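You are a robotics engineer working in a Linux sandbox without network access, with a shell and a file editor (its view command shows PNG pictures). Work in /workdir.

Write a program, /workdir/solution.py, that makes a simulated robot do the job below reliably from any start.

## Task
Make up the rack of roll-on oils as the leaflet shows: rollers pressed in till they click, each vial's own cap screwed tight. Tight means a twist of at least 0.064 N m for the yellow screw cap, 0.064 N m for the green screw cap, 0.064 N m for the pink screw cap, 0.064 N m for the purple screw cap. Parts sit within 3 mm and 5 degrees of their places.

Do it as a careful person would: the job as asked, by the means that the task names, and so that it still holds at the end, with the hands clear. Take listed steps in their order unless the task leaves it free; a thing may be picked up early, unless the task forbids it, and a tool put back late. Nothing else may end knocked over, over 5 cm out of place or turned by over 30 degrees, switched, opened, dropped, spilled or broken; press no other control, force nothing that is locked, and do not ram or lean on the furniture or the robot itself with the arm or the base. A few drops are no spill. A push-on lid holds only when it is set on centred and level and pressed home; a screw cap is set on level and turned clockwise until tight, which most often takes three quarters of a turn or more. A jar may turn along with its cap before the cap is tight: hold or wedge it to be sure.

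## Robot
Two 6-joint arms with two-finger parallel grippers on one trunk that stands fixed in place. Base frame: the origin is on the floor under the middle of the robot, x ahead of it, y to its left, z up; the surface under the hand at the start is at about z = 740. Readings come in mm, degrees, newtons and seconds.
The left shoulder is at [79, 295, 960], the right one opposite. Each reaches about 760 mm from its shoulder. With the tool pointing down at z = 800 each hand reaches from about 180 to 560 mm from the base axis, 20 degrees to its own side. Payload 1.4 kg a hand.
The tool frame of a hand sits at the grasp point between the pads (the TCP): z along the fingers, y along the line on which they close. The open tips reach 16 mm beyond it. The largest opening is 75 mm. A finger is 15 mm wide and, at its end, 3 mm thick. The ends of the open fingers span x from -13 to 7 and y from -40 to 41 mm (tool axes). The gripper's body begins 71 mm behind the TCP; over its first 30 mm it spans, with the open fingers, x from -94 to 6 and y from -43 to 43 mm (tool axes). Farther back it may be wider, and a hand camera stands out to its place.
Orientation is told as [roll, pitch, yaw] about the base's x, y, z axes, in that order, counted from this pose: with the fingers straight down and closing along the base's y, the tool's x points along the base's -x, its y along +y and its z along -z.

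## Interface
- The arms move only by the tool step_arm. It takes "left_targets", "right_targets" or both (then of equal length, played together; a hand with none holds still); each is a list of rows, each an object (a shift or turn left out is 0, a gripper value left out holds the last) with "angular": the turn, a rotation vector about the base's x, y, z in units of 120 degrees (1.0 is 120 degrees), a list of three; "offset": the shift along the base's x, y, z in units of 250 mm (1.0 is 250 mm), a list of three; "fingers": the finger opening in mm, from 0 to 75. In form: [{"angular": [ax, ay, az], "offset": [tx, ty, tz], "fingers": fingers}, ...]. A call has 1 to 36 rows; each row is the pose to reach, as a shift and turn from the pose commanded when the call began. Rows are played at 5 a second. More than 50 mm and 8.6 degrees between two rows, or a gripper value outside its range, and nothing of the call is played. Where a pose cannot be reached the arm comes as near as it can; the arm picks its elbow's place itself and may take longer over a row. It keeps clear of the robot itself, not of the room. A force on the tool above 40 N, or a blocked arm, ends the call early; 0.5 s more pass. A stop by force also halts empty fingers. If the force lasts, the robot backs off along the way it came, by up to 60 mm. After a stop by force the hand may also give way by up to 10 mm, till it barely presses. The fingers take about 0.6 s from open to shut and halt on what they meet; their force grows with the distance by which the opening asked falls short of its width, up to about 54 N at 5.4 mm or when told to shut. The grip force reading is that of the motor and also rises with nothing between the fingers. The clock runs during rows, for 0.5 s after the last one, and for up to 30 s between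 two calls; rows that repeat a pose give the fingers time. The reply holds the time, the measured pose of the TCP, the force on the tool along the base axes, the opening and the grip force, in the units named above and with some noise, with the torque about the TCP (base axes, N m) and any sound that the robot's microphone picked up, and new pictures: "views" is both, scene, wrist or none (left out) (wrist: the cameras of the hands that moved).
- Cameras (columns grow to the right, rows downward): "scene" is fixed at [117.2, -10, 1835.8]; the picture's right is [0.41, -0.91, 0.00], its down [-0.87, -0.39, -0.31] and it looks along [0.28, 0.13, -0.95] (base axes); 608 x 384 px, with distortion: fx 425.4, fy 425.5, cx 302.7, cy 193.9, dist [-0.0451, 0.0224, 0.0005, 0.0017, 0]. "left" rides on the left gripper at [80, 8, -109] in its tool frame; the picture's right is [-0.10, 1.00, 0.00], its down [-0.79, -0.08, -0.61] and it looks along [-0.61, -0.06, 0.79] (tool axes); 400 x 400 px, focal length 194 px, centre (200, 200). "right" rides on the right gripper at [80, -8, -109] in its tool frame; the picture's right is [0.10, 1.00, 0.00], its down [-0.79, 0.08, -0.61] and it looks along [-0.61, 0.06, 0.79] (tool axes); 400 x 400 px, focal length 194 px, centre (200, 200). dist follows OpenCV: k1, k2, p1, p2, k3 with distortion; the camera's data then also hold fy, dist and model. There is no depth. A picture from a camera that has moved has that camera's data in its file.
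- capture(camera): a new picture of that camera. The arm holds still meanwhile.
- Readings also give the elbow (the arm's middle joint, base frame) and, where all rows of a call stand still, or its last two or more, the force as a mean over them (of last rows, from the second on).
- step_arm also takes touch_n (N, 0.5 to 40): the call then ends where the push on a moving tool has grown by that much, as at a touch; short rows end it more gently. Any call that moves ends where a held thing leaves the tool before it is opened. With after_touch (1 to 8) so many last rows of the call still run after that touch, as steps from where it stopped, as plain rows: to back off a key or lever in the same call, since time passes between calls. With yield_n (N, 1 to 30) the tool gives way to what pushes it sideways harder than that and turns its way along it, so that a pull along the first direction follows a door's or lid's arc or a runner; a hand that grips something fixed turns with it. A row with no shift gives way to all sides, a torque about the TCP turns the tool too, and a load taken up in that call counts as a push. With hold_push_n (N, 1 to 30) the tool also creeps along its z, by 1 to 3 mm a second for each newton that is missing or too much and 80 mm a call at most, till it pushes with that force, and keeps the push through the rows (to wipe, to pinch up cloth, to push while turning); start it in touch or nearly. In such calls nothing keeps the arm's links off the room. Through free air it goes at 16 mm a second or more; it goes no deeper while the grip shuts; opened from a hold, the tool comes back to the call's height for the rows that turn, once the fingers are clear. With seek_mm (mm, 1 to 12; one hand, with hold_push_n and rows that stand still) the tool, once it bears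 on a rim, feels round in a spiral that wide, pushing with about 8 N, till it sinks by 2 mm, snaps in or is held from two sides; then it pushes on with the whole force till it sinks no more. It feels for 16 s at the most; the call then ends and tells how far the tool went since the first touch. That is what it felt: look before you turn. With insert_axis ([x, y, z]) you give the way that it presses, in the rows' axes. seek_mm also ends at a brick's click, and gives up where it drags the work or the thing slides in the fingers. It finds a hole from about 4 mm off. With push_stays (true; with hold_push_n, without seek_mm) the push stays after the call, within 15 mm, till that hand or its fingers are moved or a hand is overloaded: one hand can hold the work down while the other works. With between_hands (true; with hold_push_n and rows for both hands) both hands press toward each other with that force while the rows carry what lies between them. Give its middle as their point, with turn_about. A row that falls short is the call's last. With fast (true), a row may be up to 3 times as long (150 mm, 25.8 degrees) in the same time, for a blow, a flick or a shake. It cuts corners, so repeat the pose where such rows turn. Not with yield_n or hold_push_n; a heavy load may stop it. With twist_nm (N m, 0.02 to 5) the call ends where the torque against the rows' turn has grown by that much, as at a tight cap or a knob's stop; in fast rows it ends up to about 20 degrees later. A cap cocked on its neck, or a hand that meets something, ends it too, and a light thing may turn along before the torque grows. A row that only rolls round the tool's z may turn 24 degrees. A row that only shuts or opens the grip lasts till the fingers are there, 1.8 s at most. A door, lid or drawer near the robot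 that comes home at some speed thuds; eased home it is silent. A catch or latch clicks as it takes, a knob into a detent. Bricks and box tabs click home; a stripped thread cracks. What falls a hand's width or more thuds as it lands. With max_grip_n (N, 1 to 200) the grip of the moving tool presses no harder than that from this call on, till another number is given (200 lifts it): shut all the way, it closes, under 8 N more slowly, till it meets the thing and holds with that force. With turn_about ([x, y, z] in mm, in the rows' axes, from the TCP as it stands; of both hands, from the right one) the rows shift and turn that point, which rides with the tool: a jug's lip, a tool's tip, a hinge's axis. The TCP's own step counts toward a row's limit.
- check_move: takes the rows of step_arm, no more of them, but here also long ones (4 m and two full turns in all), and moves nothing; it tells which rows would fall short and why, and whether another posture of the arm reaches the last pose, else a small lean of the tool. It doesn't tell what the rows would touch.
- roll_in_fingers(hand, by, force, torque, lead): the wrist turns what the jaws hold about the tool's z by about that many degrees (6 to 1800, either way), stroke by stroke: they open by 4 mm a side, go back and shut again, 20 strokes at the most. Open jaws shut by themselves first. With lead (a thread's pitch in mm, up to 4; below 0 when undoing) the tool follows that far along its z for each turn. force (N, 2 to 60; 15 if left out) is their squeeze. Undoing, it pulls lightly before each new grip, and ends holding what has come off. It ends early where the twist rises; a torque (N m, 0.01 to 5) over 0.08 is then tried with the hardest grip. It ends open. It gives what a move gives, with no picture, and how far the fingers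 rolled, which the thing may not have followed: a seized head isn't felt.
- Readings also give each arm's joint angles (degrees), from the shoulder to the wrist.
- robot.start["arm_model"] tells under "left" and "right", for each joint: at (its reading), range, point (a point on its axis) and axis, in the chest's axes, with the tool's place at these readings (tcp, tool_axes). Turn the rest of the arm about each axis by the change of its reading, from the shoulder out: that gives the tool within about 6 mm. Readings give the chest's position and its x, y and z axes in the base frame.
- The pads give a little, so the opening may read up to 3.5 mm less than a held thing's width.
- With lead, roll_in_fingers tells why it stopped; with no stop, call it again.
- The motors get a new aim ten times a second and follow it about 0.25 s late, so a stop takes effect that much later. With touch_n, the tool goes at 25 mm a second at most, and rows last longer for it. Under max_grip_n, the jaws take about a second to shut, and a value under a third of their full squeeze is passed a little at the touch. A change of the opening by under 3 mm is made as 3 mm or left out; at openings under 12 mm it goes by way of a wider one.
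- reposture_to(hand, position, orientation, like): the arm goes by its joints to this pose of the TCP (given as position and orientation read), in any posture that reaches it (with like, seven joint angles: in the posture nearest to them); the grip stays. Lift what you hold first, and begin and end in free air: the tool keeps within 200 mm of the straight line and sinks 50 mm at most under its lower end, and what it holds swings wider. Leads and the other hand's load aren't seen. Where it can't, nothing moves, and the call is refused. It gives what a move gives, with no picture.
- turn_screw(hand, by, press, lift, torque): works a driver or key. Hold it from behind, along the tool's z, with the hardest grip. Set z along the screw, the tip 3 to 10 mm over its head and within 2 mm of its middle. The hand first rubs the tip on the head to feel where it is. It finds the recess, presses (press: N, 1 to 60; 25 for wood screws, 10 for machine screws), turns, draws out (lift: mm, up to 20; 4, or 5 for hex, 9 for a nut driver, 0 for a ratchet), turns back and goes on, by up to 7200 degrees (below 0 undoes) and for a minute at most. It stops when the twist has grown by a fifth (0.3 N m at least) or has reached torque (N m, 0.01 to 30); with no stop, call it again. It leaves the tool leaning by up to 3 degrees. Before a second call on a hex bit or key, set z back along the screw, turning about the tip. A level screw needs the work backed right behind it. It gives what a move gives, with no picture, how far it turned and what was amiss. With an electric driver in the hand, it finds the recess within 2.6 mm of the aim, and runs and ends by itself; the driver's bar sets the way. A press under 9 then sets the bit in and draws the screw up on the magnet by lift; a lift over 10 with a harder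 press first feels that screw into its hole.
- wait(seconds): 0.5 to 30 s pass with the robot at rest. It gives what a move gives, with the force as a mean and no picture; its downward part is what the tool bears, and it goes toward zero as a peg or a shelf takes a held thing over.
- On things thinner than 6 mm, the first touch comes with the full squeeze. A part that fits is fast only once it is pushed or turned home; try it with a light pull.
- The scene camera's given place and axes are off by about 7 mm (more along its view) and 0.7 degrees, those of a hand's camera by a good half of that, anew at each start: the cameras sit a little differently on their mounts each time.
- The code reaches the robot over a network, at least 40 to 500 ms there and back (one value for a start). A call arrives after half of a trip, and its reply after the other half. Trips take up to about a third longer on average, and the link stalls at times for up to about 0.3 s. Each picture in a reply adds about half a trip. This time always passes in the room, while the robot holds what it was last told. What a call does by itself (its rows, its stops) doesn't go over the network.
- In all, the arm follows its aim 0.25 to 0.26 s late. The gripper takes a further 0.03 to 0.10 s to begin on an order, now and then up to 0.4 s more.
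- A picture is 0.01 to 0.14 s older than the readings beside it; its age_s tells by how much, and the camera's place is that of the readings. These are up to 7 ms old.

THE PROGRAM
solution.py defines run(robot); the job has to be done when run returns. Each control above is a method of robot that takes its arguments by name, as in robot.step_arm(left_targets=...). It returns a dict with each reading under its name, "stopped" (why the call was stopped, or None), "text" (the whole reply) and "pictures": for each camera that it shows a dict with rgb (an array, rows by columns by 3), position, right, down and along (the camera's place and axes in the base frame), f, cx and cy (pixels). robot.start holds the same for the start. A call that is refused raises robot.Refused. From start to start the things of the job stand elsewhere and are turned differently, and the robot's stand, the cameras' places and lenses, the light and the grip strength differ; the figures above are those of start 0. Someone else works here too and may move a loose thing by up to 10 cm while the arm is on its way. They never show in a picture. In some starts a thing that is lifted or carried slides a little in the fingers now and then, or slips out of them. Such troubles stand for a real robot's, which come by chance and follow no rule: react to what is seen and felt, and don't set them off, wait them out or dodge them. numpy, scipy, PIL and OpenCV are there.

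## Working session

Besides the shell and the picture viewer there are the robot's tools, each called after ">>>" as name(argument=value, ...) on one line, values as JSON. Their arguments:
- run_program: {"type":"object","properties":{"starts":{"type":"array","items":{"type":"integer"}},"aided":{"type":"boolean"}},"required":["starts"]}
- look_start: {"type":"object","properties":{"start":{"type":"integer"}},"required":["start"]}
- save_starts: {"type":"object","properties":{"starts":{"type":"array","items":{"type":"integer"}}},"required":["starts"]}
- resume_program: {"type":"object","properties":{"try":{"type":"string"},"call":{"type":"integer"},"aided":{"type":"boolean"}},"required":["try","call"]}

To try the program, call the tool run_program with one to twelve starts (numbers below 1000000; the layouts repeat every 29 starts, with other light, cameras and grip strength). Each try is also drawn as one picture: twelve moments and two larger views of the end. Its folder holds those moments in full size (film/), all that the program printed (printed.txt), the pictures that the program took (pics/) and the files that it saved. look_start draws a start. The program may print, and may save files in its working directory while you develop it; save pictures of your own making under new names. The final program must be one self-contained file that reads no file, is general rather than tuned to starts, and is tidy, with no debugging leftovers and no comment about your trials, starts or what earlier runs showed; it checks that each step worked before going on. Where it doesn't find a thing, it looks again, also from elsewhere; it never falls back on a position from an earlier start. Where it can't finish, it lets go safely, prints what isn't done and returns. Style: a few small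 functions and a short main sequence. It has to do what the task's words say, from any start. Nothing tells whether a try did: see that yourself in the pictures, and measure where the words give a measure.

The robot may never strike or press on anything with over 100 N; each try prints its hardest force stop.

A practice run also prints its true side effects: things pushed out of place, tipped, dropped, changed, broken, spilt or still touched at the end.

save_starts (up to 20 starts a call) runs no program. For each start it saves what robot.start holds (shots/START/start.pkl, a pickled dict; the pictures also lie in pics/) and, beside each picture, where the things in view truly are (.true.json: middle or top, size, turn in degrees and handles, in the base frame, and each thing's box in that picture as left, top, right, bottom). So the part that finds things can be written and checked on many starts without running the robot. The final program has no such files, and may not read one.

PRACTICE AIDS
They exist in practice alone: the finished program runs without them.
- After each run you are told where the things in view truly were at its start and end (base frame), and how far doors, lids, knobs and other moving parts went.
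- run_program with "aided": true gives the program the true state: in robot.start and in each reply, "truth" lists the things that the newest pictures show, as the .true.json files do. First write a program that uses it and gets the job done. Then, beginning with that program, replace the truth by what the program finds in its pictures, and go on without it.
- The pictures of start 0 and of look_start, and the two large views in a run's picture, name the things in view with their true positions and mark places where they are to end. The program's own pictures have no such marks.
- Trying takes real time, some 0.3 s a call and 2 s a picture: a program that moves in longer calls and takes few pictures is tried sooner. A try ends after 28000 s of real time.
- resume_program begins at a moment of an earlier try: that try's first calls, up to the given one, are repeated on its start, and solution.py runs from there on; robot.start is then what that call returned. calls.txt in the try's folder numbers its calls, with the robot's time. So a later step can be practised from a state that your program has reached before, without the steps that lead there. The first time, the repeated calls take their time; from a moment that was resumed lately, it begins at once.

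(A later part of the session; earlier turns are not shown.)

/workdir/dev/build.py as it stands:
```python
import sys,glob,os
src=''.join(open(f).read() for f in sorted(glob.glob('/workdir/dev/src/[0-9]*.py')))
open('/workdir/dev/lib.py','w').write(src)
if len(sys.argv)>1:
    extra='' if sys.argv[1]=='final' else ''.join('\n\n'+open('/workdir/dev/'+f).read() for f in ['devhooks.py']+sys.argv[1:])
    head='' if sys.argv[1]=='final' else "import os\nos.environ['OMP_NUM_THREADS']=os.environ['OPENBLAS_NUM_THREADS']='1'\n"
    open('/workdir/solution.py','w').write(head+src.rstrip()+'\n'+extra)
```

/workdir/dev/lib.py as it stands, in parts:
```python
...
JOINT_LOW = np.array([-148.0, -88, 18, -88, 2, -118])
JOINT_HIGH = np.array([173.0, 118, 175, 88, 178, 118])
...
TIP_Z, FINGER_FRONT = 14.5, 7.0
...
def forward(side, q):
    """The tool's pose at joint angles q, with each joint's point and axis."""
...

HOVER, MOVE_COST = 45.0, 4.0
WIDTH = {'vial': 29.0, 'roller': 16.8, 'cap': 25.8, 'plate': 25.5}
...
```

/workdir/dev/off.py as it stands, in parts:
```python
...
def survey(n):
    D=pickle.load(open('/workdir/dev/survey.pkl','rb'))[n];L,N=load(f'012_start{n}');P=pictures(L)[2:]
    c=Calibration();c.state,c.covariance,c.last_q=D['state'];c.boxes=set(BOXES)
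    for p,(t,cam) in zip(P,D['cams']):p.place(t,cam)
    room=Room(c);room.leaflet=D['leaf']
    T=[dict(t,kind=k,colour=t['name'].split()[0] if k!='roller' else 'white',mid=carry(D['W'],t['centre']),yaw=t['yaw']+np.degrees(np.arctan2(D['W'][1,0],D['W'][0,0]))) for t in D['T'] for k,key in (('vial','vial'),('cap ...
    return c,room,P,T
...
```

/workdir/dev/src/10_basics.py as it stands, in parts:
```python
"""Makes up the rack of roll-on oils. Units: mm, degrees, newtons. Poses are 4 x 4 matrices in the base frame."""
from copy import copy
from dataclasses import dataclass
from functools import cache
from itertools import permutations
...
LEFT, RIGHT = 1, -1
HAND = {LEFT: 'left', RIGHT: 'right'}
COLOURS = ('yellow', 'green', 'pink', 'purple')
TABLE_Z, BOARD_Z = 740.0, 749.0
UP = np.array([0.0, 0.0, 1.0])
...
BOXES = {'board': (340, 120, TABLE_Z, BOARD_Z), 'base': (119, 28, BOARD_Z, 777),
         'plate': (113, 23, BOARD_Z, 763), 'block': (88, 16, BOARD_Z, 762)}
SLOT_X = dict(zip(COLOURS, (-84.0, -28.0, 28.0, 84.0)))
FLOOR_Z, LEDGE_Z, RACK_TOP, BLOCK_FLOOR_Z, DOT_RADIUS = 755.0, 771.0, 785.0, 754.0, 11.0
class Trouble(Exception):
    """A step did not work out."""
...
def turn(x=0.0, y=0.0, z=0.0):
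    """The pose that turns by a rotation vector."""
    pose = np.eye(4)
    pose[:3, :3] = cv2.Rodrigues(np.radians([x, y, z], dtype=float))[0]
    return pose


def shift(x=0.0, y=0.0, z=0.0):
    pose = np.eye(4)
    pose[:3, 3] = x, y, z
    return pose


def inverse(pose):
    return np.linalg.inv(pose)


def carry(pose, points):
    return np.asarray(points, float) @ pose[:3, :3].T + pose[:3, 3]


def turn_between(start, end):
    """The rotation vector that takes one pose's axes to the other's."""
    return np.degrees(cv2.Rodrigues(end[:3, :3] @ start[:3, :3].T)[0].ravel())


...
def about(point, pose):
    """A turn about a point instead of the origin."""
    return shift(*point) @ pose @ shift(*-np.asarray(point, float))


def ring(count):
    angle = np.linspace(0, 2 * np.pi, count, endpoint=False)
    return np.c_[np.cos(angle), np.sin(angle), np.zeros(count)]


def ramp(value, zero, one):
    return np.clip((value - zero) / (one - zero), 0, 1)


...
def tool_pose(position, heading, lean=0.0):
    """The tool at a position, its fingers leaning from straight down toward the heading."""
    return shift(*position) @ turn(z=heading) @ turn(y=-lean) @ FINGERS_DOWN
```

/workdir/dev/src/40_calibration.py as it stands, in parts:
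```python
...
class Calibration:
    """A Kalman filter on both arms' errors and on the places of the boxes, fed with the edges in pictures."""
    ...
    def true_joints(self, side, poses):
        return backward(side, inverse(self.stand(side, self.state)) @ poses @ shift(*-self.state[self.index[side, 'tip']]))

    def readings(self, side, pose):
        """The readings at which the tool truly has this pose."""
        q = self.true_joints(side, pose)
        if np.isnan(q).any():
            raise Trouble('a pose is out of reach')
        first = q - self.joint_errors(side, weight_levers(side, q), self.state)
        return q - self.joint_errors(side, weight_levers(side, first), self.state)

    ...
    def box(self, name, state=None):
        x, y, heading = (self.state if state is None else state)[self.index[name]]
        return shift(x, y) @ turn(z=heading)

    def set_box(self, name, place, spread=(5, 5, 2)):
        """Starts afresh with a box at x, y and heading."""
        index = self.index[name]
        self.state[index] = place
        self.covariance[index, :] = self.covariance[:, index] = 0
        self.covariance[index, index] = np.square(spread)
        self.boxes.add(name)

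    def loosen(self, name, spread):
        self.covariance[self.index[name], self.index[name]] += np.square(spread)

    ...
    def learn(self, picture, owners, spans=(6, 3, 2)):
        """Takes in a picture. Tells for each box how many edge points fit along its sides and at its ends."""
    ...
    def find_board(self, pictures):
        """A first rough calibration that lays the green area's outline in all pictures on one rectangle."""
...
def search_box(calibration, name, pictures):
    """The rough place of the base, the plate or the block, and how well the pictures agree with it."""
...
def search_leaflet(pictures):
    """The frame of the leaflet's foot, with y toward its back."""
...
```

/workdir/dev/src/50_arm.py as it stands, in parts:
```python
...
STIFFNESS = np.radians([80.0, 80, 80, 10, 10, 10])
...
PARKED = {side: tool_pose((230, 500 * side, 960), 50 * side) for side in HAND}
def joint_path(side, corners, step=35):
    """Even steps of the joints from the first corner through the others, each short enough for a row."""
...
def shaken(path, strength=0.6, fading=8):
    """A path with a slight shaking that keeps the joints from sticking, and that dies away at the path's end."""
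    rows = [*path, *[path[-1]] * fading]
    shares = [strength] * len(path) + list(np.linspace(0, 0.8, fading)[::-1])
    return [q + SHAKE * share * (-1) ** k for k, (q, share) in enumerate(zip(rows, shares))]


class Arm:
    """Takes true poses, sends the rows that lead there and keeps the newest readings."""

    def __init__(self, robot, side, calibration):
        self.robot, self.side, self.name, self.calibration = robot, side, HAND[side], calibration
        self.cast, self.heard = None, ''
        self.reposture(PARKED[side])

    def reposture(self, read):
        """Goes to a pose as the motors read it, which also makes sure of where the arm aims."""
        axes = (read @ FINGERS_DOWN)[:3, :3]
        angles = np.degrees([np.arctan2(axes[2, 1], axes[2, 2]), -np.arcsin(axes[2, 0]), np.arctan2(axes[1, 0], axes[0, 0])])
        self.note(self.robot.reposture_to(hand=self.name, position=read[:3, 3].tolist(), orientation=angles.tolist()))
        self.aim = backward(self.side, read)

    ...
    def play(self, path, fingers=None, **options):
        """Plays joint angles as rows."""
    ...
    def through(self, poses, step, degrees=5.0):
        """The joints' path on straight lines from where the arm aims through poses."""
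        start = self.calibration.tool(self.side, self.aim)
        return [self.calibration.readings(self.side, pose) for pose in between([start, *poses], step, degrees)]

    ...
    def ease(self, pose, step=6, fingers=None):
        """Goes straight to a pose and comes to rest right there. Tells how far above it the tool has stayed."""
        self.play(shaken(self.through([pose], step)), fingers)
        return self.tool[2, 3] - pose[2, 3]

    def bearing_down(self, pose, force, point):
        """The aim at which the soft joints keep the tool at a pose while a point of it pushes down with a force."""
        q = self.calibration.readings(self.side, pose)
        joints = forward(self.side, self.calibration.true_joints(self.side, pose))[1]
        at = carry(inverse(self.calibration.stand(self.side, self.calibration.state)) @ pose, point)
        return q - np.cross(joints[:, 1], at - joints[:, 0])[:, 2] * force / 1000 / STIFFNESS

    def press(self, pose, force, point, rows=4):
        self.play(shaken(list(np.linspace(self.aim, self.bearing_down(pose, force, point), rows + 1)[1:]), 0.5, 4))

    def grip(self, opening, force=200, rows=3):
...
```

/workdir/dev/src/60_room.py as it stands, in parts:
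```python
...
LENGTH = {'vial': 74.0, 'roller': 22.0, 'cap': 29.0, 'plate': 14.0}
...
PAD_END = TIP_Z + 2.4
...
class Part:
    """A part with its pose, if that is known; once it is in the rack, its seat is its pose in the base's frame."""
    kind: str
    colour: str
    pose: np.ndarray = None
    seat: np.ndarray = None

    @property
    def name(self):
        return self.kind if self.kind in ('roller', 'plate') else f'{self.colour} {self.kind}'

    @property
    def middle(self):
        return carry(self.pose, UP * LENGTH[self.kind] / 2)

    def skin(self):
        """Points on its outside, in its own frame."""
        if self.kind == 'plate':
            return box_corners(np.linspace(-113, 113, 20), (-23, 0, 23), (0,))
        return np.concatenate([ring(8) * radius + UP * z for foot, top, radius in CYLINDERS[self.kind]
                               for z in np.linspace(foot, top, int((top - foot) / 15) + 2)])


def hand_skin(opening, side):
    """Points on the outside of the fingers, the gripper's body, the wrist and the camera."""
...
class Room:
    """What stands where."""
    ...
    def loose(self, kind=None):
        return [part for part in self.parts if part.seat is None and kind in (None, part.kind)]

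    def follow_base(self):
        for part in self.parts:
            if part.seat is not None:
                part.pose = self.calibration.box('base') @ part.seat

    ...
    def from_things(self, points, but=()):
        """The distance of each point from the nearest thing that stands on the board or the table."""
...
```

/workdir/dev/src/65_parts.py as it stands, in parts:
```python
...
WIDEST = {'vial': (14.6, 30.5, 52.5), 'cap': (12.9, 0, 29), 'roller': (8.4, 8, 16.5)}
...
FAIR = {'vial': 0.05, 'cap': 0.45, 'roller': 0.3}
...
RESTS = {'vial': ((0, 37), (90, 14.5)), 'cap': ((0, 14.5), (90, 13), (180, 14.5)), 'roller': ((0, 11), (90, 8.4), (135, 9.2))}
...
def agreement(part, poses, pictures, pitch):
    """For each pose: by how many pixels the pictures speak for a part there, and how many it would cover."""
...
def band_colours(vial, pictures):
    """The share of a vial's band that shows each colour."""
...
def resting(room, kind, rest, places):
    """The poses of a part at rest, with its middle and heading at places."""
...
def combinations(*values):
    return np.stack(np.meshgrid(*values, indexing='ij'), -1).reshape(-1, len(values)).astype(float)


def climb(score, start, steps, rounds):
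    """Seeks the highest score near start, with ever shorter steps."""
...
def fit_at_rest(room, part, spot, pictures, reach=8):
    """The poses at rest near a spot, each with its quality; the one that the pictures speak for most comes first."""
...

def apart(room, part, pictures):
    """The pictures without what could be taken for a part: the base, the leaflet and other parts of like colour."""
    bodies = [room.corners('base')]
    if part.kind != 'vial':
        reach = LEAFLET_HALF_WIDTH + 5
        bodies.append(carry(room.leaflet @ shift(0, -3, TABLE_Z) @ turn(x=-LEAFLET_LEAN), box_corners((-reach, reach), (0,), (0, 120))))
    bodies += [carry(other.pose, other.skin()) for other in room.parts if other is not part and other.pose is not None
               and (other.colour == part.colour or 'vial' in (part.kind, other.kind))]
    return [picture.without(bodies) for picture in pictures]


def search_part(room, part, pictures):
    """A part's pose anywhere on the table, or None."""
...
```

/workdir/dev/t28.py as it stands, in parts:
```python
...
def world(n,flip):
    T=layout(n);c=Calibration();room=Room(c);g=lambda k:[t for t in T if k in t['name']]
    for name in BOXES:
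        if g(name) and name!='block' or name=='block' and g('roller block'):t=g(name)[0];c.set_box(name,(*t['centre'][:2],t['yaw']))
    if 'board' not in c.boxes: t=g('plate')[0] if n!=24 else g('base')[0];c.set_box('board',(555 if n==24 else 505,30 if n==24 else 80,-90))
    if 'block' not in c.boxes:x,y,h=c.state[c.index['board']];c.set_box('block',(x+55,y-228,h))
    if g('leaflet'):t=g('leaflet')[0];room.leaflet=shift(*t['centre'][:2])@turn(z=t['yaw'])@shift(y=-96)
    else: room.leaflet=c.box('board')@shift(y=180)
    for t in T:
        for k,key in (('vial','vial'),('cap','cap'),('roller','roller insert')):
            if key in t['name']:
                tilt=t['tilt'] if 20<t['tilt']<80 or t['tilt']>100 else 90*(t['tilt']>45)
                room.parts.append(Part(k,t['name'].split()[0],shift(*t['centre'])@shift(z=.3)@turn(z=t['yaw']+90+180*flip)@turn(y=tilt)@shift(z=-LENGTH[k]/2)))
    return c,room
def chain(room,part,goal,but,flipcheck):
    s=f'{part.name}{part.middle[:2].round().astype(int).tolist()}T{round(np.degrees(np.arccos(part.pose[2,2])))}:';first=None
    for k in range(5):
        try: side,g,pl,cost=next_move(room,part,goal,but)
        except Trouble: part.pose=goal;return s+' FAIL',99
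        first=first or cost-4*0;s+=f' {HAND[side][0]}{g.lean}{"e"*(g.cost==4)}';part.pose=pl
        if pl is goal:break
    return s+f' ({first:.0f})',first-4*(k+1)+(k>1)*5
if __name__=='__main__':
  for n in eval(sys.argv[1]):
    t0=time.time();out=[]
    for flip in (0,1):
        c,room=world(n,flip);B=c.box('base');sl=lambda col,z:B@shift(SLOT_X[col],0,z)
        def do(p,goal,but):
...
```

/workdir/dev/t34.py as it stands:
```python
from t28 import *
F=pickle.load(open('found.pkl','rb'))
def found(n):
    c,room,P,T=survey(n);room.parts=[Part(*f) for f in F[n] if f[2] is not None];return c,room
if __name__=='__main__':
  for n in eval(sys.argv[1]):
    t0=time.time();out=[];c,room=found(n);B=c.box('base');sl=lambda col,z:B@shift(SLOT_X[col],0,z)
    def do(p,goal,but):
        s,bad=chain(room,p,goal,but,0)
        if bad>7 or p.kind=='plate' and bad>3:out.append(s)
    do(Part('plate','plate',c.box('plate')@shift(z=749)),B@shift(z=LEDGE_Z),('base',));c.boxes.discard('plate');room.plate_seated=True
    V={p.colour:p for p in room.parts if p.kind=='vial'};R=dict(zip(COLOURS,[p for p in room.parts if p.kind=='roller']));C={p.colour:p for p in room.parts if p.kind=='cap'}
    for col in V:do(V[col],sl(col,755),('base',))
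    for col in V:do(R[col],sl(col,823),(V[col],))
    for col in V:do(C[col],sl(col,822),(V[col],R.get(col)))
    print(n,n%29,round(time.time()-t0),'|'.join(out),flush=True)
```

```bash
cd /workdir/dev; cat > src/68_plan.py <<'E'
# ---------------------------------------------------------------- planning grips

HOVER, MOVE_COST = 45.0, 4.0
WIDTH = {'vial': 29.0, 'roller': 16.8, 'cap': 25.8, 'plate': 25.5}
SPARE = {'vial': 14.0, 'roller': 12.0, 'cap': 13.0, 'plate': 24.5}

# Where the fingers may hold each kind: the height on its axis, how far that lies from their ends and from their
# front, and the cost of that choice.
HOLDS = {'vial': ((50, 13, 8, 0), (44, 9, 8, 1)), 'roller': ((15.5, 4, 8, 0), (14, 3, 5, 2)),
         'cap': ((19, 11, 8, 0), (16, 7, 7, 1)), 'plate': ((14, 7, 8, 0),)}


@dataclass
class Grip:
    """A way to hold a part. A loose grip takes it round its middle, however it lies."""
    hold: np.ndarray
    opening: float
    lean: float
    cost: float
    loose: bool = False

    def frame(self, part):
        """What hold places in the tool's frame."""
        return shift(*part.middle) if self.loose else part.pose


def holding(height, depth, inset, lean):
    return shift(FINGER_FRONT - inset, 0, PAD_END - depth) @ inverse(tool_pose((0, 0, height), 0, lean))


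def grips(kind):
    """The ways to hold a kind: the plate by its middle bridge, the others across their axis."""
    leans = range(0, 46, 5) if kind == 'plate' else (*range(-50, 61, 5), *range(70, 141, 10), *range(-140, -59, 10))
    across = turn(z=90 if kind == 'plate' else 0)
    return [Grip(holding(height, depth, inset, lean) @ across, WIDTH[kind] + SPARE[kind], lean, cost)
            for lean in leans for height, depth, inset, cost in HOLDS[kind]]


def loose_grips(part):
    """The ways to take a part so that the fingers' lowest corner lies right below its middle."""
    opening = WIDTH[part.kind] + SPARE[part.kind] if part.pose[2, 2] > 0.99 else np.hypot(WIDTH[part.kind], LENGTH[part.kind]) + 9
    ways = []
    for lean in np.arange(0, 61, 2.5):
        for share, cost in ((0.85, 0), (0.65, 1), (0.45, 3), (0.2, 6)):
            depth = share * WIDTH[part.kind] / 2 / (np.cos(np.radians(lean)) + np.sin(np.radians(lean)))
            ways.append(Grip(holding(0, depth, np.clip(depth, 4, 8), lean), min(opening, 75), lean, cost, True))
    return ways


def tool_costs(room, side, tools, opening, but):
    """How awkward each pose of the tool is; infinite where it is out of reach or where the hand meets something."""
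    leeway = np.minimum(*(room.calibration.leeway(side, shift(z=up) @ tools) for up in (0, HOVER)))
    costs = np.where((leeway > 3) & (tools[:, 2, 2] < -0.4), 8 * ramp(leeway, 18, 3) ** 2, np.inf)
    tried = np.isfinite(costs)
    ground, things = room.gaps(tools[tried], hand_skin(opening, side), but)
    joints = room.calibration.true_joints(side, tools[tried])
    costs[tried] += (np.where((ground > 0) & (things > 2), 1.5 * ramp(ground, 3, 0) + 8 * ramp(things, 12, 2) ** 2, np.inf)
                     + (joints[:, 5] / 100) ** 2 + ((joints[:, 4] - 90) / 60) ** 2 + (tools[tried][:, 2, 1] / 0.25) ** 2)
    return costs


def best_tools(room, side, part, frame, ways, but=()):
    """For each way to hold a part in a frame: the best pose of the tool round the frame's axis, and its cost."""
    spins = np.array([turn(z=angle) for angle in ((0, 180) if part.kind == 'plate' else np.arange(0, 360, 7.5))])
    tools = frame @ spins @ inverse(np.array([way.hold for way in ways]))[:, None]
    in_block = ('block',) * int(room.ground(frame[None, :3, 3])[0] == BLOCK_FLOOR_Z)
    costs = tool_costs(room, side, tools.reshape(-1, 4, 4), ways[0].opening, (part, part.kind, *in_block, *but))
    costs = costs.reshape(len(ways), len(spins))
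    return tools[np.arange(len(ways)), costs.argmin(1)], costs.min(1)


def grip_costs(room, part, frame, ways, but=()):
    """The cost of each way to hold a part in a frame, for each arm."""
    return np.array([best_tools(room, side, part, frame, ways, but)[1] + [way.cost / 2 for way in ways] for side in HAND])


def free_spots(room, part, count):
    """Level places within easy reach of both arms that lie well away from other things and from each other."""
    spots = combinations(range(300, 561, 20), range(-240, 241, 20), (BOARD_Z + 10,))
    level = np.ptp([room.ground(spots + LENGTH[part.kind] * 0.8 * way) for way in ring(8)], axis=0) == 0
    merit = np.minimum(room.from_things(spots, (part,)), 90) - 0.15 * np.linalg.norm(spots - (330, 0, 760), axis=1) - 999 * ~level
    chosen = []
    for _ in range(count):
        chosen.append(spots[np.argmax(merit)])
        merit[np.linalg.norm(spots - chosen[-1], axis=1) < 90] = -999
    return np.array(chosen) * (1, 1, 0)


def routes(room, part, goal, but, ways):
    """Places to take a part to, and the whole cost of reaching a goal by way of each place, arm and first grip.

    The last move starts upright. Where that needs it, the part is stood up on a free spot, or first laid down there."""
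    last = np.array([((way.lean - 10) / 14) ** 2 + 2 * way.cost if 0 <= way.lean <= 45 else np.inf for way in ways])
    places, tables = [goal], [grip_costs(room, part, goal, ways, but) + last]
    start = grip_costs(room, part, part.pose, ways)
    for tier in range(1 if part.kind == 'plate' else 3):
        if tier:
            spots = free_spots(room, part, 4 // tier)
            spots = np.concatenate([spots + UP * heading for heading in range(0, 360 if tier == 2 else 1, 45)])
            places += list(resting(room, part.kind, RESTS[part.kind][tier - 1], spots))
            tables += [grip_costs(room, part, pose, ways) for pose in places[len(tables):]]
        links = (np.array([start, *tables[1:]])[:, None] + np.array(tables)) + MOVE_COST
        links[[pose[2, 2] < 0.99 for pose in (part.pose, *places[1:])], 0] = np.inf
        onward = np.r_[0, np.full(len(places) - 1, np.inf)]
        for _ in range(3):
            onward[1:] = (links[1:].min((2, 3)) + onward).min(1)
        total = links[0] + onward[:, None, None]
        if total.min() < MOVE_COST * (tier + 2.2):
            break
    return places, total


def hauls(room, part, ways):
    """Free spots to bring a part to as it lies, and the cost of each spot, arm and loose grip."""
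    spots = free_spots(room, part, 3)
    above = part.middle[2] - room.ground(part.middle[None], WIDTH[part.kind] / 2)[0]
    places = [shift(x, y, z + above) for (x, y, _), z in zip(spots, room.ground(spots))]
    return places, grip_costs(room, part, shift(*part.middle), ways) + np.array([grip_costs(room, part, place, ways) for place in places])


def next_move(room, part, goal, but, failures):
    """The arm, the grip and the place of the first move on the way to a goal. Each failure makes the choice bolder."""
    ways = grips(part.kind)
    places, total = routes(room, part, goal, but, ways)
    if not np.isfinite(total.min()) and part.kind != 'plate':
        ways = loose_grips(part)
        places, total = hauls(room, part, ways)
    if not np.isfinite(total.min()):
        raise Trouble(f'there is no way to grip the {part.name}')
    whim = np.random.default_rng(failures).random(total.shape) * min(max(failures - 1, 0), 4)
    place, side, way = np.unravel_index(np.argmin(total + whim), total.shape)
    return list(HAND)[side], ways[way], places[place]


def best_sweep(room, part, force, but):
    """The arm and the poses of its tool on a long clockwise turn round a part in the rack, fit to bear down with a force."""
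    height, depth, inset, _ = HOLDS[part.kind][0]
    spins, best = np.array([turn(z=angle) for angle in np.arange(270, -270, -SWEEP_STEP)]), (-np.inf, None, None)
    for side in HAND:
        for lean in range(0, 36, 5):
            hold = holding(height, depth, inset, lean)
            tools = shift(*part.pose[:3, 3]) @ spins @ inverse(hold)
            good = np.isfinite(tool_costs(room, side, tools, WIDTH[part.kind] + SPARE[part.kind], (part, *but)))
            good[good] = room.calibration.leeway(side, tools[good]) > 7
            for k in np.flatnonzero(good):
                aim = bearing_down(room.calibration, side, tools[k], force, hold[:3, 3])
                good[k] = np.minimum(aim - JOINT_LOW, JOINT_HIGH - aim).min() > 3
            sixth = np.nan_to_num(room.calibration.true_joints(side, tools)[:, 5])
            for run in np.split(np.arange(len(good)), np.flatnonzero(np.diff(good) | (np.abs(np.diff(sixth)) > 30)) + 1):
                spare = max(len(run) - 190 // SWEEP_STEP, 0) // 2
                run = run[spare:len(run) - spare]
                if good[run[0]] and len(run) > 4 and len(run) * SWEEP_STEP - 3 * lean > best[0]:
                    best = len(run) * SWEEP_STEP - 3 * lean, side, tools[run]
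    if best[1] is None:
        raise Trouble(f'there is no way to grip the {part.name} in the rack')
    return best[1:]


E
python3 - <<'E'
s=open('/workdir/dev/src/68_plan.py').read()
s=s.replace("HOVER, MOVE_COST = 45.0, 4.0","HOVER, MOVE_COST, SWEEP_STEP = 45.0, 4.0, 6")
open('/workdir/dev/src/68_plan.py','w').write(s)
s=open('/workdir/dev/src/50_arm.py').read()
a=s.index('    def bearing_down');b=s.index('    def press')
s=s[:a]+s[b:]
s=s.replace('''class Arm:''','''def bearing_down(calibration, side, pose, force, point):
    """The aim at which the soft joints keep the tool at a pose while a point of it pushes down with a force."""
    q = calibration.readings(side, pose)
    tool, joints = forward(side, calibration.true_joints(side, pose))
    return q - np.cross(joints[:, 1], carry(tool, point) - joints[:, 0])[:, 2] * force / 1000 / STIFFNESS


class Arm:''')
s=s.replace('''        self.play(shaken(list(np.linspace(self.aim, self.bearing_down(pose, force, point), rows + 1)[1:]), 0.5, 4))
''','''        aim = bearing_down(self.calibration, self.side, pose, force, point)
        self.play(shaken(list(np.linspace(self.aim, aim, rows + 1)[1:]), 0.5, 4))
''')
open('/workdir/dev/src/50_arm.py','w').write(s)
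E
cat > src/70_job.py <<'E'
# ---------------------------------------------------------------- hands at work

SURVEY = {LEFT: ((340, 440, -30, -15), (500, 440, -90, -15), (500, 260, -120, -15), (500, 150, -25, 25),
                 (500, 80, 90, -15), (500, 200, 90, -15), (500, 380, 120, -15)),
          RIGHT: ((420, -380, -90, -15), (420, -140, -90, -15), (340, -20, 0, 0), (500, -280, 0, 25),
                  (500, -320, 90, -15), (540, -260, 120, -15), (500, -140, 120, -15))}
SURVEY_CHANGES = ((0, 0, 0, 0), (-50, 50, 15, 25), (-50, -50, 15, -25))
SQUEEZE = {'vial': 25, 'roller': 30, 'cap': 20, 'plate': 30}
PECKS = [np.zeros(3), *2.5 * ring(6)[[0, 3, 1, 4, 2, 5]], *4.5 * ring(4)]


@dataclass
class Load:
    """A part in an arm's fingers: its pose in the tool's frame, and the tool's pose when it was taken."""
    arm: Arm
    part: Part
    grip: Grip
    hold: np.ndarray
    origin: np.ndarray
    first_sight: np.ndarray = None


class Bench:
    """Both arms and what they know of the room."""

    def __init__(self, robot):
        self.calibration = Calibration()
        self.room = Room(self.calibration)
        self.arms = {side: Arm(robot, side, self.calibration) for side in HAND}
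        self.load, self.failures = None, 0

    # ------------------------------------------------------------ going and looking

    def park(self, arm):
        if np.linalg.norm(forward(arm.side, arm.aim)[0][:3, 3] - PARKED[arm.side][:3, 3]) > 70:
            self.travel(arm, PARKED[arm.side], 75)

    def go(self, arm, pose, fingers=None):
        self.park(self.arms[-arm.side])
        self.travel(arm, pose, fingers)

    def travel(self, arm, pose, fingers):
        """Takes the tool to a pose through free air, over the things on the way."""
        start, end = arm.aim, self.calibration.readings(arm.side, pose)
        skin, but = hand_skin(max(arm.opening, fingers or 0), arm.side), ()
        if self.load and self.load.arm is arm:
            skin, but = np.concatenate([skin, carry(self.load.hold, self.load.part.skin())]), (self.load.part,)
        best = None
        for lift in (0, 3, 6, 9, 13, 18):
            raised = np.array([0, -lift, 0, 0, 0, 0])
            path = joint_path(arm.side, [start, start + raised, end + raised, end] if lift else [start, end])
            tools = np.array([self.calibration.tool(arm.side, q) for q in [start, *joint_path(arm.side, [start, *path], 10)]])
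            gaps = np.minimum(*self.room.gaps(tools, skin, but))
            steps = np.arange(len(gaps))
            shortfall = (np.minimum(22, np.minimum(gaps[0] - 3 + steps, gaps[-1] - 3 + steps[::-1])) - gaps).max()
            if best is None or shortfall < best[0]:
                best = shortfall, path
            if shortfall <= 0:
                break
        arm.play(best[1] + best[1][-1:], fingers)

    def viewpoint(self, arm, tool):
        """A pose farther off than hovering over a tool's pose, where the open hand has room."""
        views = np.array([shift(z=HOVER + up) @ tool @ shift(z=-back) for up, back in ((70, 0), (45, 35), (25, 45), (25, 0), (0, 0))])
        gaps = np.minimum(*self.room.gaps(views, hand_skin(75, arm.side)))
        return views[np.argmax(np.minimum(gaps, 15) - 99 * (self.calibration.leeway(arm.side, views) < 3))]

    def look(self, arm, box=None):
        """Takes a picture and learns from it; a box that is named is measured anew."""
        for name in self.calibration.boxes - {'board'}:
            self.calibration.loosen(name, (3, 3, 1) if name == box else (0.5, 0.5, 0.2))
        picture = arm.picture()
        picture.support = self.calibration.learn(picture, [*self.calibration.boxes] + ['tool'] * (arm.opening > 70), (9, 4, 2))
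        self.room.follow_base()
        return picture

    def check_box(self, name, pictures):
        sides, ends = sum(picture.support[name] for picture in pictures)
        if sides < 20 or ends < 5:
            raise Trouble(f'the {name} is no longer where it was')

    def tour(self, change):
        """Pictures of the whole table from both hands' cameras."""
        pictures = []
        for side, arm in self.arms.items():
            for x, y, heading, lean in SURVEY[side]:
                pose = tool_pose(np.add((x, y, 930), change[:3]), heading + change[3], lean)
                if self.calibration.leeway(side, pose) > 1:
                    self.go(arm, pose, 75)
                    pictures.append(arm.picture())
            self.calibration.learn(pictures[-1], ['tool'], (14, 8, 4, 2))
        return pictures

    def find_boxes(self, pictures):
        if 'board' not in self.calibration.boxes:
            self.calibration.find_board(pictures)
        for picture in pictures:
            self.calibration.place(picture, 8)
        for name in ('base', 'block') if self.calibration.plate_seated else ('base', 'block', 'plate'):
            self.calibration.set_box(name, search_box(self.calibration, name, pictures)[0])
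        for picture in pictures:
            self.calibration.learn(picture, [*self.calibration.boxes, 'tool'], (8, 4, 2))
        self.room.leaflet = search_leaflet(pictures)
        self.room.follow_base()

    def survey(self):
        """Finds all that is not in the rack yet. What is missing is looked for again from elsewhere."""
        room, pictures = self.room, []
        for count in range(len(SURVEY_CHANGES)):
            fresh = self.tour(SURVEY_CHANGES[(count + self.failures // 2) % len(SURVEY_CHANGES)])
            self.find_boxes(fresh)
            pictures = fresh + pictures[:len(fresh)]
            for part in room.loose():
                part.pose = None
            for part in room.loose():
                part.pose = search_part(room, part, pictures)
            if all(part.pose is not None for part in room.loose()):
                break
        vials = room.loose('vial')
        shares = [dict(zip(COLOURS, np.zeros(4) if vial.pose is None else band_colours(vial, apart(room, vial, pictures))))
                  for vial in vials]
        order = max(permutations(vial.colour for vial in vials), key=lambda order: sum(map(dict.get, shares, order)))
        for vial, colour in zip(vials, order):
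            vial.colour = colour

    def locate(self, part, pictures):
        """Measures a part's pose in close pictures."""
        if part.kind == 'plate':
            self.check_box('plate', pictures[-1:])
            part.pose = self.calibration.box('plate') @ shift(z=BOARD_Z)
            return
        pictures = apart(self.room, part, pictures)
        quality, pose = fit_at_rest(self.room, part, part.middle, pictures)[0]
        if quality < FAIR[part.kind]:
            raise Trouble(f'the {part.name} is no longer where it was')
        place = np.r_[carry(pose, UP * LENGTH[part.kind] / 2)[:2], np.degrees(np.arctan2(pose[1, 2], pose[0, 2]))]
        part.pose = settle(self.room, part, pose, pictures[-2:])
        if part.kind == 'vial':
            shares = band_colours(part, pictures)
            if shares.max() > 0.05 + shares[COLOURS.index(part.colour)]:
                raise Trouble(f'the {part.name} has another colour')

    # ------------------------------------------------------------ taking and putting

    def tool_for(self, arm, part, frame, grip, but=()):
        tools, costs = best_tools(self.room, arm.side, part, frame, [grip], but)
        return tools[0] if np.isfinite(costs[0]) else None

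    def approach(self, part, seat, but):
        """Plans a part's next move and hovers over it, planning anew if it lies otherwise than thought."""
        pictures = []
        for _ in range(5):
            goal = self.calibration.box('base') @ seat
            side, grip, place = next_move(self.room, part, goal, but, self.failures)
            arm, planned = self.arms[side], part.pose
            tool = self.tool_for(arm, part, grip.frame(part), grip)
            for far in (True, False):
                self.go(arm, self.viewpoint(arm, tool) if far else shift(z=HOVER) @ tool, 75 if far else grip.opening)
                pictures = [*pictures[-4:], self.look(arm, part.kind)]
                self.locate(part, pictures)
                before, tool = tool, self.tool_for(arm, part, grip.frame(part), grip)
                if tool is None or part.pose[:3, 2] @ planned[:3, 2] < 0.9 or np.linalg.norm((tool - before)[:3, 3]) > 25:
                    break
            else:
                return arm, grip, tool, None if place is goal else place
        raise Trouble(f'it stays unclear how the {part.name} lies')

    def pick(self, arm, part, grip, tool):
        arm.slide(shift(z=HOVER - 5) @ tool)
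        if arm.ease(tool) > 3.5:
            raise Trouble(f'the fingers met something on their way to the {part.name}')
        arm.grip(0, SQUEEZE[part.kind], 6)
        low, high = (WIDTH[part.kind] - 6, grip.opening - 6) if grip.loose else (WIDTH[part.kind] - 3.5, WIDTH[part.kind] + 1.5)
        if not low < arm.opening < high:
            raise Trouble(f'the fingers did not close on the {part.name}')
        off = inverse(arm.tool) @ tool
        kept = shift(off[0, 3], 0, off[2, 3]) @ turn(y=turn_between(np.eye(4), off)[1])
        hold = kept @ (inverse(tool) @ part.pose if grip.loose else grip.hold)
        self.load = Load(arm, part, replace(grip, hold=kept @ grip.hold), hold, arm.tool)
        self.calibration.boxes.discard(part.kind)
        arm.slide(shift(z=HOVER) @ arm.tool)
        self.load.first_sight = in_fingers(part, hold, arm.picture())

    def check_load(self, picture):
        """Makes sure that the load sits in the fingers as it did."""
        load = self.load
        slide, tilt = np.abs(in_fingers(load.part, load.hold, picture) - load.first_sight)
        if load.arm.opening < WIDTH[load.part.kind] - 6 or slide > 99 or tilt > 99:
            raise Trouble(f'the {load.part.name} has slid in the fingers')

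    def release(self, seat=None):
        arm, part = self.load.arm, self.load.part
        part.pose, part.seat, self.load = arm.tool @ self.load.hold, seat, None
        self.withdraw(arm, arm.opening + min(SPARE[part.kind], 13))

    def withdraw(self, arm, opening):
        arm.grip(opening)
        arm.play(shaken(arm.through([shift(z=HOVER) @ arm.tool], 6), fading=1))

    def put_down(self, tool):
        arm = self.load.arm
        self.go(arm, shift(z=HOVER) @ tool)
        arm.ease(shift(z=-1) @ tool)
        self.release()

    def fetch(self, part, seat, but):
        """Takes a part up in a grip that suits its seat, after standing it up or bringing it nearer if need be."""
        for _ in range(7):
            arm, grip, tool, place = self.approach(part, seat, but)
            self.pick(arm, part, grip, tool)
            if place is None:
                return arm
            self.put_down(best_tools(self.room, arm.side, part, place, [self.load.grip])[0][0])
        raise Trouble(f'the {part.name} does not stand up')

    def hover(self, seat, but, entry):
        """Brings the load over its seat, measuring where the base is. Gives the tool's pose at the seat."""
        arm, part, pictures = self.load.arm, self.load.part, []

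        def at_seat():
            return best_tools(self.room, arm.side, part, self.calibration.box('base') @ seat, [self.load.grip], but)[0][0]

        for height in (35, 6):
            self.go(arm, shift(z=entry + height) @ at_seat())
            pictures.append(self.look(arm, 'base'))
            self.check_box('base', pictures)
        self.check_load(pictures[-1])
        return at_seat()

    def lower_in(self, tool, entry, depth, limit):
        """Lowers the load from above the rim, here and there round about, till it sinks in. Gives where it did."""
        arm = self.load.arm
        for peck in PECKS:
            arm.ease(shift(*peck + UP * entry) @ tool, 4)
            if arm.ease(shift(*peck + UP * depth) @ tool, 2) < limit:
                return shift(*peck) @ tool
            arm.slide(shift(*peck + UP * entry) @ tool, 4)
        raise Trouble(f'the {self.load.part.name} does not go in')

    def take_hold(self, part, force, but):
        """Sets the open fingers round a part in the rack. Gives the arm and the poses of a clockwise turn."""
        side, sweep = best_sweep(self.room, part, force, but)
        arm, planned, pictures = self.arms[side], part.pose, []
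        for height in (HOVER, 22):
            self.go(arm, shift(z=height) @ part.pose @ inverse(planned) @ sweep[0], WIDTH[part.kind] + SPARE[part.kind])
            pictures.append(self.look(arm, 'base'))
            self.check_box('base', pictures)
        sweep = shift(*(part.pose - planned)[:3, 3]) @ sweep
        if arm.ease(sweep[0], 4) > 4:
            raise Trouble(f'the fingers met something on their way to the {part.name}')
        return arm, sweep

    def let_go(self):
        """After trouble: puts a load back where it was taken, and brings the hands clear."""
        for arm in self.arms.values():
            with suppress(Trouble):
                arm.play(list(np.linspace(arm.aim, arm.q, 5)) if self.load is None else [arm.aim])
                if self.load and self.load.arm is arm and arm.opening > 8:
                    arm.slide(shift(z=HOVER) @ arm.tool, 6)
                    arm.reposture(forward(arm.side, arm.q)[0])
                    self.put_down(self.load.origin)
            with suppress(Trouble):
                if arm.tool[2, 3] < 900:
                    self.withdraw(arm, max(arm.opening, 20) + 12)
            arm.reposture(forward(arm.side, arm.q)[0])
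        self.load = None


E
cat > src/80_steps.py <<'E'
# ---------------------------------------------------------------- the steps of the leaflet

SEAT_Z = {'vial': FLOOR_Z, 'roller': 821.0, 'cap': 822.5}
THREAD_TURN, THREAD_PITCH = 540, 3.0
TRIES = 7


def seat_of(kind, colour):
    return shift(SLOT_X[colour], 0, SEAT_Z[kind])


def in_rack(room, colour, kind=None):
    """The parts that sit over a colour's dot."""
    return tuple(part for part in room.parts if part.seat is not None and kind in (None, part.kind)
                 and abs(part.seat[0, 3] - SLOT_X[colour]) < 10)


def choose(room, kind, colour):
    """The loose part for a colour's place; of the rollers, the one nearest to the robot."""
    found = [part for part in room.loose(kind) if part.pose is not None and part.colour in (colour, 'white')]
    if not found:
        raise Trouble(f'no {kind} for the {colour} place is in sight')
    return min(found, key=lambda part: part.middle[0])


def corner_first(plate, corner):
    """The plate's poses on its way in: one corner dips into the base and finds its walls, then the rest follows."""
    x, y = corner
    tilt = about((x * BOXES['plate'][0], y * BOXES['plate'][1], 0), turn(x=-8 * y) @ turn(y=1.3 * x))
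    return np.array([plate @ shift(over * x, over * y, z) @ (tilt if tilted else np.eye(4)) for over, z, tilted in
                     ((-4.5, 14, True), (-4.5, 2, True), (4, 2, True), (4, -1, False), (1.5, -3, False))])


def seat_plate(bench):
    calibration, seat = bench.calibration, shift(z=LEDGE_Z)
    arm = bench.fetch(Part('plate', 'plate', calibration.box('plate') @ shift(z=BOARD_Z)), seat, ('base',))
    hold, corners = bench.load.hold, [(1, 1), (-1, 1), (1, -1), (-1, -1)]
    for count in range(4):
        tool = bench.hover(seat, ('base',), 22)
        ways = [corner_first(tool @ hold, corner) @ inverse(hold) for corner in corners]
        costs = np.array([tool_costs(bench.room, arm.side, way, arm.opening, ('base',)).max() for way in ways])
        way = ways[np.argsort(costs)[count % max(np.isfinite(costs).sum(), 1)]]
        arm.ease(way[0])
        arm.play(shaken(arm.through(way[1:], 1.5, 1.5)))
        if arm.tool[2, 3] - tool[2, 3] < 3.3:
            calibration.plate_seated = True
            return bench.release()
        arm.slide(shift(z=25) @ arm.tool, 4)
    raise Trouble('the plate does not drop into the base')


def rack_vial(bench, colour):
    vial, seat = choose(bench.room, 'vial', colour), seat_of('vial', colour)
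    arm = bench.fetch(vial, seat, ('base',))
    tool = bench.lower_in(bench.hover(seat, ('base',), 35), 35, 18, 6)
    if arm.ease(shift(z=-1) @ tool, 3) > 6:
        raise Trouble(f'the {vial.name} does not reach the floor of the base')
    bench.release(seat)
    bench.look(arm, 'base')


def press_home(arm, roller, tool):
    """Presses on the roller in the fingers, ever harder, till it clicks."""
    point, arm.heard = carry(inverse(tool), roller.pose[:3, 3]), ''
    for force in (8, 15, 21, 26):
        clicked = roller.fast
        try:
            arm.press(shift(z=-1) @ tool, force, point)
        finally:
            roller.fast = 'snap' in arm.heard or 'click' in arm.heard
        if clicked:
            break
    arm.press(tool, 1, point, 6)


def fit_roller(bench, colour):
    seat, vial = seat_of('roller', colour), in_rack(bench.room, colour, 'vial')
    if not in_rack(bench.room, colour, 'roller'):
        roller = choose(bench.room, 'roller', colour)
        arm = bench.fetch(roller, seat, vial)
        tool = bench.lower_in(bench.hover(seat, vial, 12), 12, 0, 6.3)
        roller.pose = tool @ bench.load.hold
        press_home(arm, roller, tool)
        if not roller.fast and arm.tool[2, 3] - tool[2, 3] > 5:
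            raise Trouble(f'the roller does not go into the {colour} vial')
        bench.release(seat)
        bench.look(arm, 'base')
    roller, = in_rack(bench.room, colour, 'roller')
    if not roller.fast:
        arm, sweep = bench.take_hold(roller, 26, vial)
        arm.ease(shift(z=3.5) @ sweep[0], 2)
        arm.grip(0, 35, 6)
        press_home(arm, roller, shift(z=1) @ sweep[0])
        bench.withdraw(arm, WIDTH['roller'] + SPARE['roller'])
    if not roller.fast:
        raise Trouble(f'the roller does not click into the {colour} vial')


def stroke(arm, cap, sweep, force):
    """Grips the cap, bears down so that the vial stays put, and turns. Tells by how much the tool trailed its aim."""
    point, lags = carry(inverse(sweep[0]), cap.pose[:3, 3]), []
    arm.grip(0, 50, 6)
    if abs(arm.opening - WIDTH['cap'] + 1) > 3.5:
        raise Trouble(f'the fingers did not close on the {cap.name}')
    arm.press(sweep[0], force, point, 6)
    tools = [shift(z=-THREAD_PITCH * k * SWEEP_STEP / 360) @ tool for k, tool in enumerate(sweep)]
    for part in np.array_split(tools[1:], 3):
        arm.play(shaken([bearing_down(arm.calibration, arm.side, tool, force, point) for tool in part], 0.3, 2))
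        lags.append(turn_between(part[-1], arm.tool)[2])
    arm.press(tools[-1], 0, point, 6)
    arm.grip(WIDTH['cap'] + SPARE['cap'])
    return np.array(lags)


def screw_cap(bench, colour):
    seat, below = seat_of('cap', colour), in_rack(bench.room, colour)
    if not in_rack(bench.room, colour, 'cap'):
        cap = choose(bench.room, 'cap', colour)
        bench.fetch(cap, seat, below)
        bench.lower_in(bench.hover(seat, below, 25), 25, -1.5, 4.7)
        bench.release(seat)
    cap, = in_rack(bench.room, colour, 'cap')
    arm, sweep = bench.take_hold(cap, 28, below)
    angle, turned = SWEEP_STEP * (len(sweep) - 1), 0
    while turned < THREAD_TURN + 150:
        sunk = shift(z=-THREAD_PITCH * min(turned, THREAD_TURN) / 360) @ sweep
        if turned:
            arm.play(arm.through(sunk[::-1], 20, 7))
            arm.ease(sunk[0])
        turned += angle
        stroke(arm, cap, sunk, 28 if turned > THREAD_TURN else 17)
    cap.fast = True
    bench.withdraw(arm, WIDTH['cap'] + SPARE['cap'])
    bench.look(arm, 'base')


def persist(bench, step, *details):
    """Does a step; after trouble it lets go, looks the table over and tries again. Tells whether it is done."""
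    for bench.failures in range(TRIES):
        try:
            if bench.unsure:
                bench.let_go()
                bench.survey()
            bench.unsure = False
            step(bench, *details)
            return True
        except (Trouble, bench.refused) as trouble:
            print(f'Trouble: {trouble}.')
            bench.unsure = True
    return False


def run(robot):
    bench = Bench(robot)
    colours = COLOURS if persist(bench, seat_plate) else ()
    undone = [] if colours else ['the plate is not in the base, and the rack is empty']
    for step, lack in ((rack_vial, 'is not in the rack'), (fit_roller, 'has no roller clicked in'), (screw_cap, 'is not capped tight')):
        done = [colour for colour in colours if persist(bench, step, colour)]
        undone += [f'the {colour} vial {lack}' for colour in colours if colour not in done]
        colours = done
    if bench.unsure:
        bench.let_go()
    for arm in bench.arms.values():
        bench.park(arm)
    print('Not done: ' + '; '.join(undone) + '.' if undone else 'The rack is made up.')
E
python3 - <<'E'
s=open('/workdir/dev/src/70_job.py').read()
s=s.replace("        self.load, self.failures = None, 0\n","        self.refused, self.load, self.failures, self.unsure = robot.Refused, None, 0, True\n")
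s=s.replace("        place = np.r_[carry(pose, UP * LENGTH[part.kind] / 2)[:2], np.degrees(np.arctan2(pose[1, 2], pose[0, 2]))]\n","")
open('/workdir/dev/src/70_job.py','w').write(s)
s=open('/workdir/dev/src/10_basics.py').read()
s=s.replace("from copy import copy\nfrom dataclasses import dataclass\n","from contextlib import suppress\nfrom copy import copy\nfrom dataclasses import dataclass, replace\n")
open('/workdir/dev/src/10_basics.py','w').write(s)
s=open('/workdir/dev/src/60_room.py').read()
s=s.replace("    seat: np.ndarray = None\n","    seat: np.ndarray = None\n    fast: bool = False\n")
open('/workdir/dev/src/60_room.py','w').write(s)
s=open('/workdir/dev/src/65_parts.py').read()
s=s.replace('''def apart(''','''def settle(room, part, pose, pictures):
    """A pose at rest, shifted and turned about the vertical to where the pictures speak for it most."""
    middle = carry(pose, UP * LENGTH[part.kind] / 2)

    def poses(moves):
        return np.array([shift(x, y) @ about(middle, turn(z=angle)) @ pose for x, y, angle in moves])

    steps = (0.8, 0.8, 4 * (abs(pose[2, 2]) < 0.99))
    return poses([climb(lambda moves: agreement(part, poses(moves), pictures, WIDEST[part.kind][0] / 12)[0], (0, 0, 0), steps, 3)])[0]


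def in_fingers(part, hold, picture):
    """How far a held part is seen to lie ahead of where it should, and by how much it is tilted there."""
    if part.kind == 'plate':
        return np.zeros(2)

    def score(moves):
        poses = np.array([picture.tool @ shift(x) @ about((0, 0, 8), turn(y=angle)) @ hold for x, angle in moves])
        return agreement(part, poses, [picture], WIDEST[part.kind][0] / 12)[0]

    return climb(score, (0, 0), (1.6, 6), 4)


def apart(''')
open('/workdir/dev/src/65_parts.py','w').write(s)
E
python3 build.py
python3 - <<'E'
s=open('/workdir/dev/off.py').read()
s=s.replace("room=Room(c);room.leaflet=D['leaf']","room=Room(c);room.leaflet=D['leaf'];room.parts=[]")
open('/workdir/dev/off.py','w').write(s)
s=open('/workdir/dev/t28.py').read()
s=s.replace("room=Room(c);","room=Room(c);room.parts=[];").replace("room.plate_seated","c.plate_seated")
a=s.index('def chain');b=s.index("if __name__")
s=s[:a]+'''def chain(room,part,goal,but,flipcheck):
    s=f'{part.name}{part.middle[:2].round().astype(int).tolist()}T{round(np.degrees(np.arccos(part.pose[2,2])))}:';bad=0
    for k in range(6):
        try: side,g,pl=next_move(room,part,goal,but,0)
        except Trouble: part.pose=goal;return s+' FAIL',99
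        c0=best_tools(room,side,part,g.frame(part),[g])[1][0];c1=best_tools(room,side,part,pl,[g],but if pl is goal else ())[1][0];bad=max(bad,c0+g.cost,c1)
        s+=f' {HAND[side][0]}{g.lean}{"L"*g.loose}({c0:.0f},{c1:.0f},{g.cost})';part.pose=pl@inverse(g.frame(part))@part.pose if g.loose else pl
        if pl is goal:break
    if part.kind=='cap':
        side,sw=best_sweep(room,part,28,but);lean=np.degrees(np.arccos(-sw[0][2,2]))
        if len(sw)<22: s+=f' sweep{6*len(sw)}@{lean:.0f}';bad=9
    return s,bad+(k>2)*9
'''+s[b:]
s=s.replace("bad>7 or","bad>5 or")
open('/workdir/dev/t28.py','w').write(s)
s=open('/workdir/dev/t34.py').read().replace("room.plate_seated","c.plate_seated").replace("bad>7 or","bad>5 or")
open('/workdir/dev/t34.py','w').write(s)
E
python3 t34.py STARTS
```

```text
58 0 14 roller[656, -173]T90: r130(6,1,2) l-45(0,1,2) l10(0,0,0)
61 3 12 
62 4 16 
64 6 15 
65 7 15 roller[694, 128]T90: l42.5L(3,0,3) r80(0,0,0) l50(2,0,0) l20(0,0,0)
66 8 9 
69 11 10 
74 16 11 
75 17 17 roller[694, 122]T135: l42.5L(0,0,0) l130(0,0,2) r50(2,0,0) r15(0,0,0)
78 20 24 
82 24 9 
85 27 16 roller[701, -43]T0: r52.5L(2,0,6) l15(0,0,0)
```

```bash
cd /workdir; df -h . | tail -1; du -sh runs; ls runs/012_start58 runs/012_start58/pics | head -20; head -5 runs/012_start58/calls.txt | cut -c1-150; free -m
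```

```text
/dev/vda        252G  2.2G   79G   3% /
624M	runs
runs/012_start58:
calls.txt
film
film.png
log.pkl
pics
printed.txt
solution.py

runs/012_start58/pics:
000_left.json
000_left.png
000_right.json
000_right.png
000_scene.json
000_scene.png
005_left.json
005_left.png
007_left.json
007_left.png
1 1.4 s reposture_to
2 2.7 s reposture_to
3 5.8 s step_arm
4 5.9 s capture
5 8.7 s step_arm
               total        used        free      shared  buff/cache   available
Mem:            3984         354        3536          13         314        3630
Swap:              0           0           0
```

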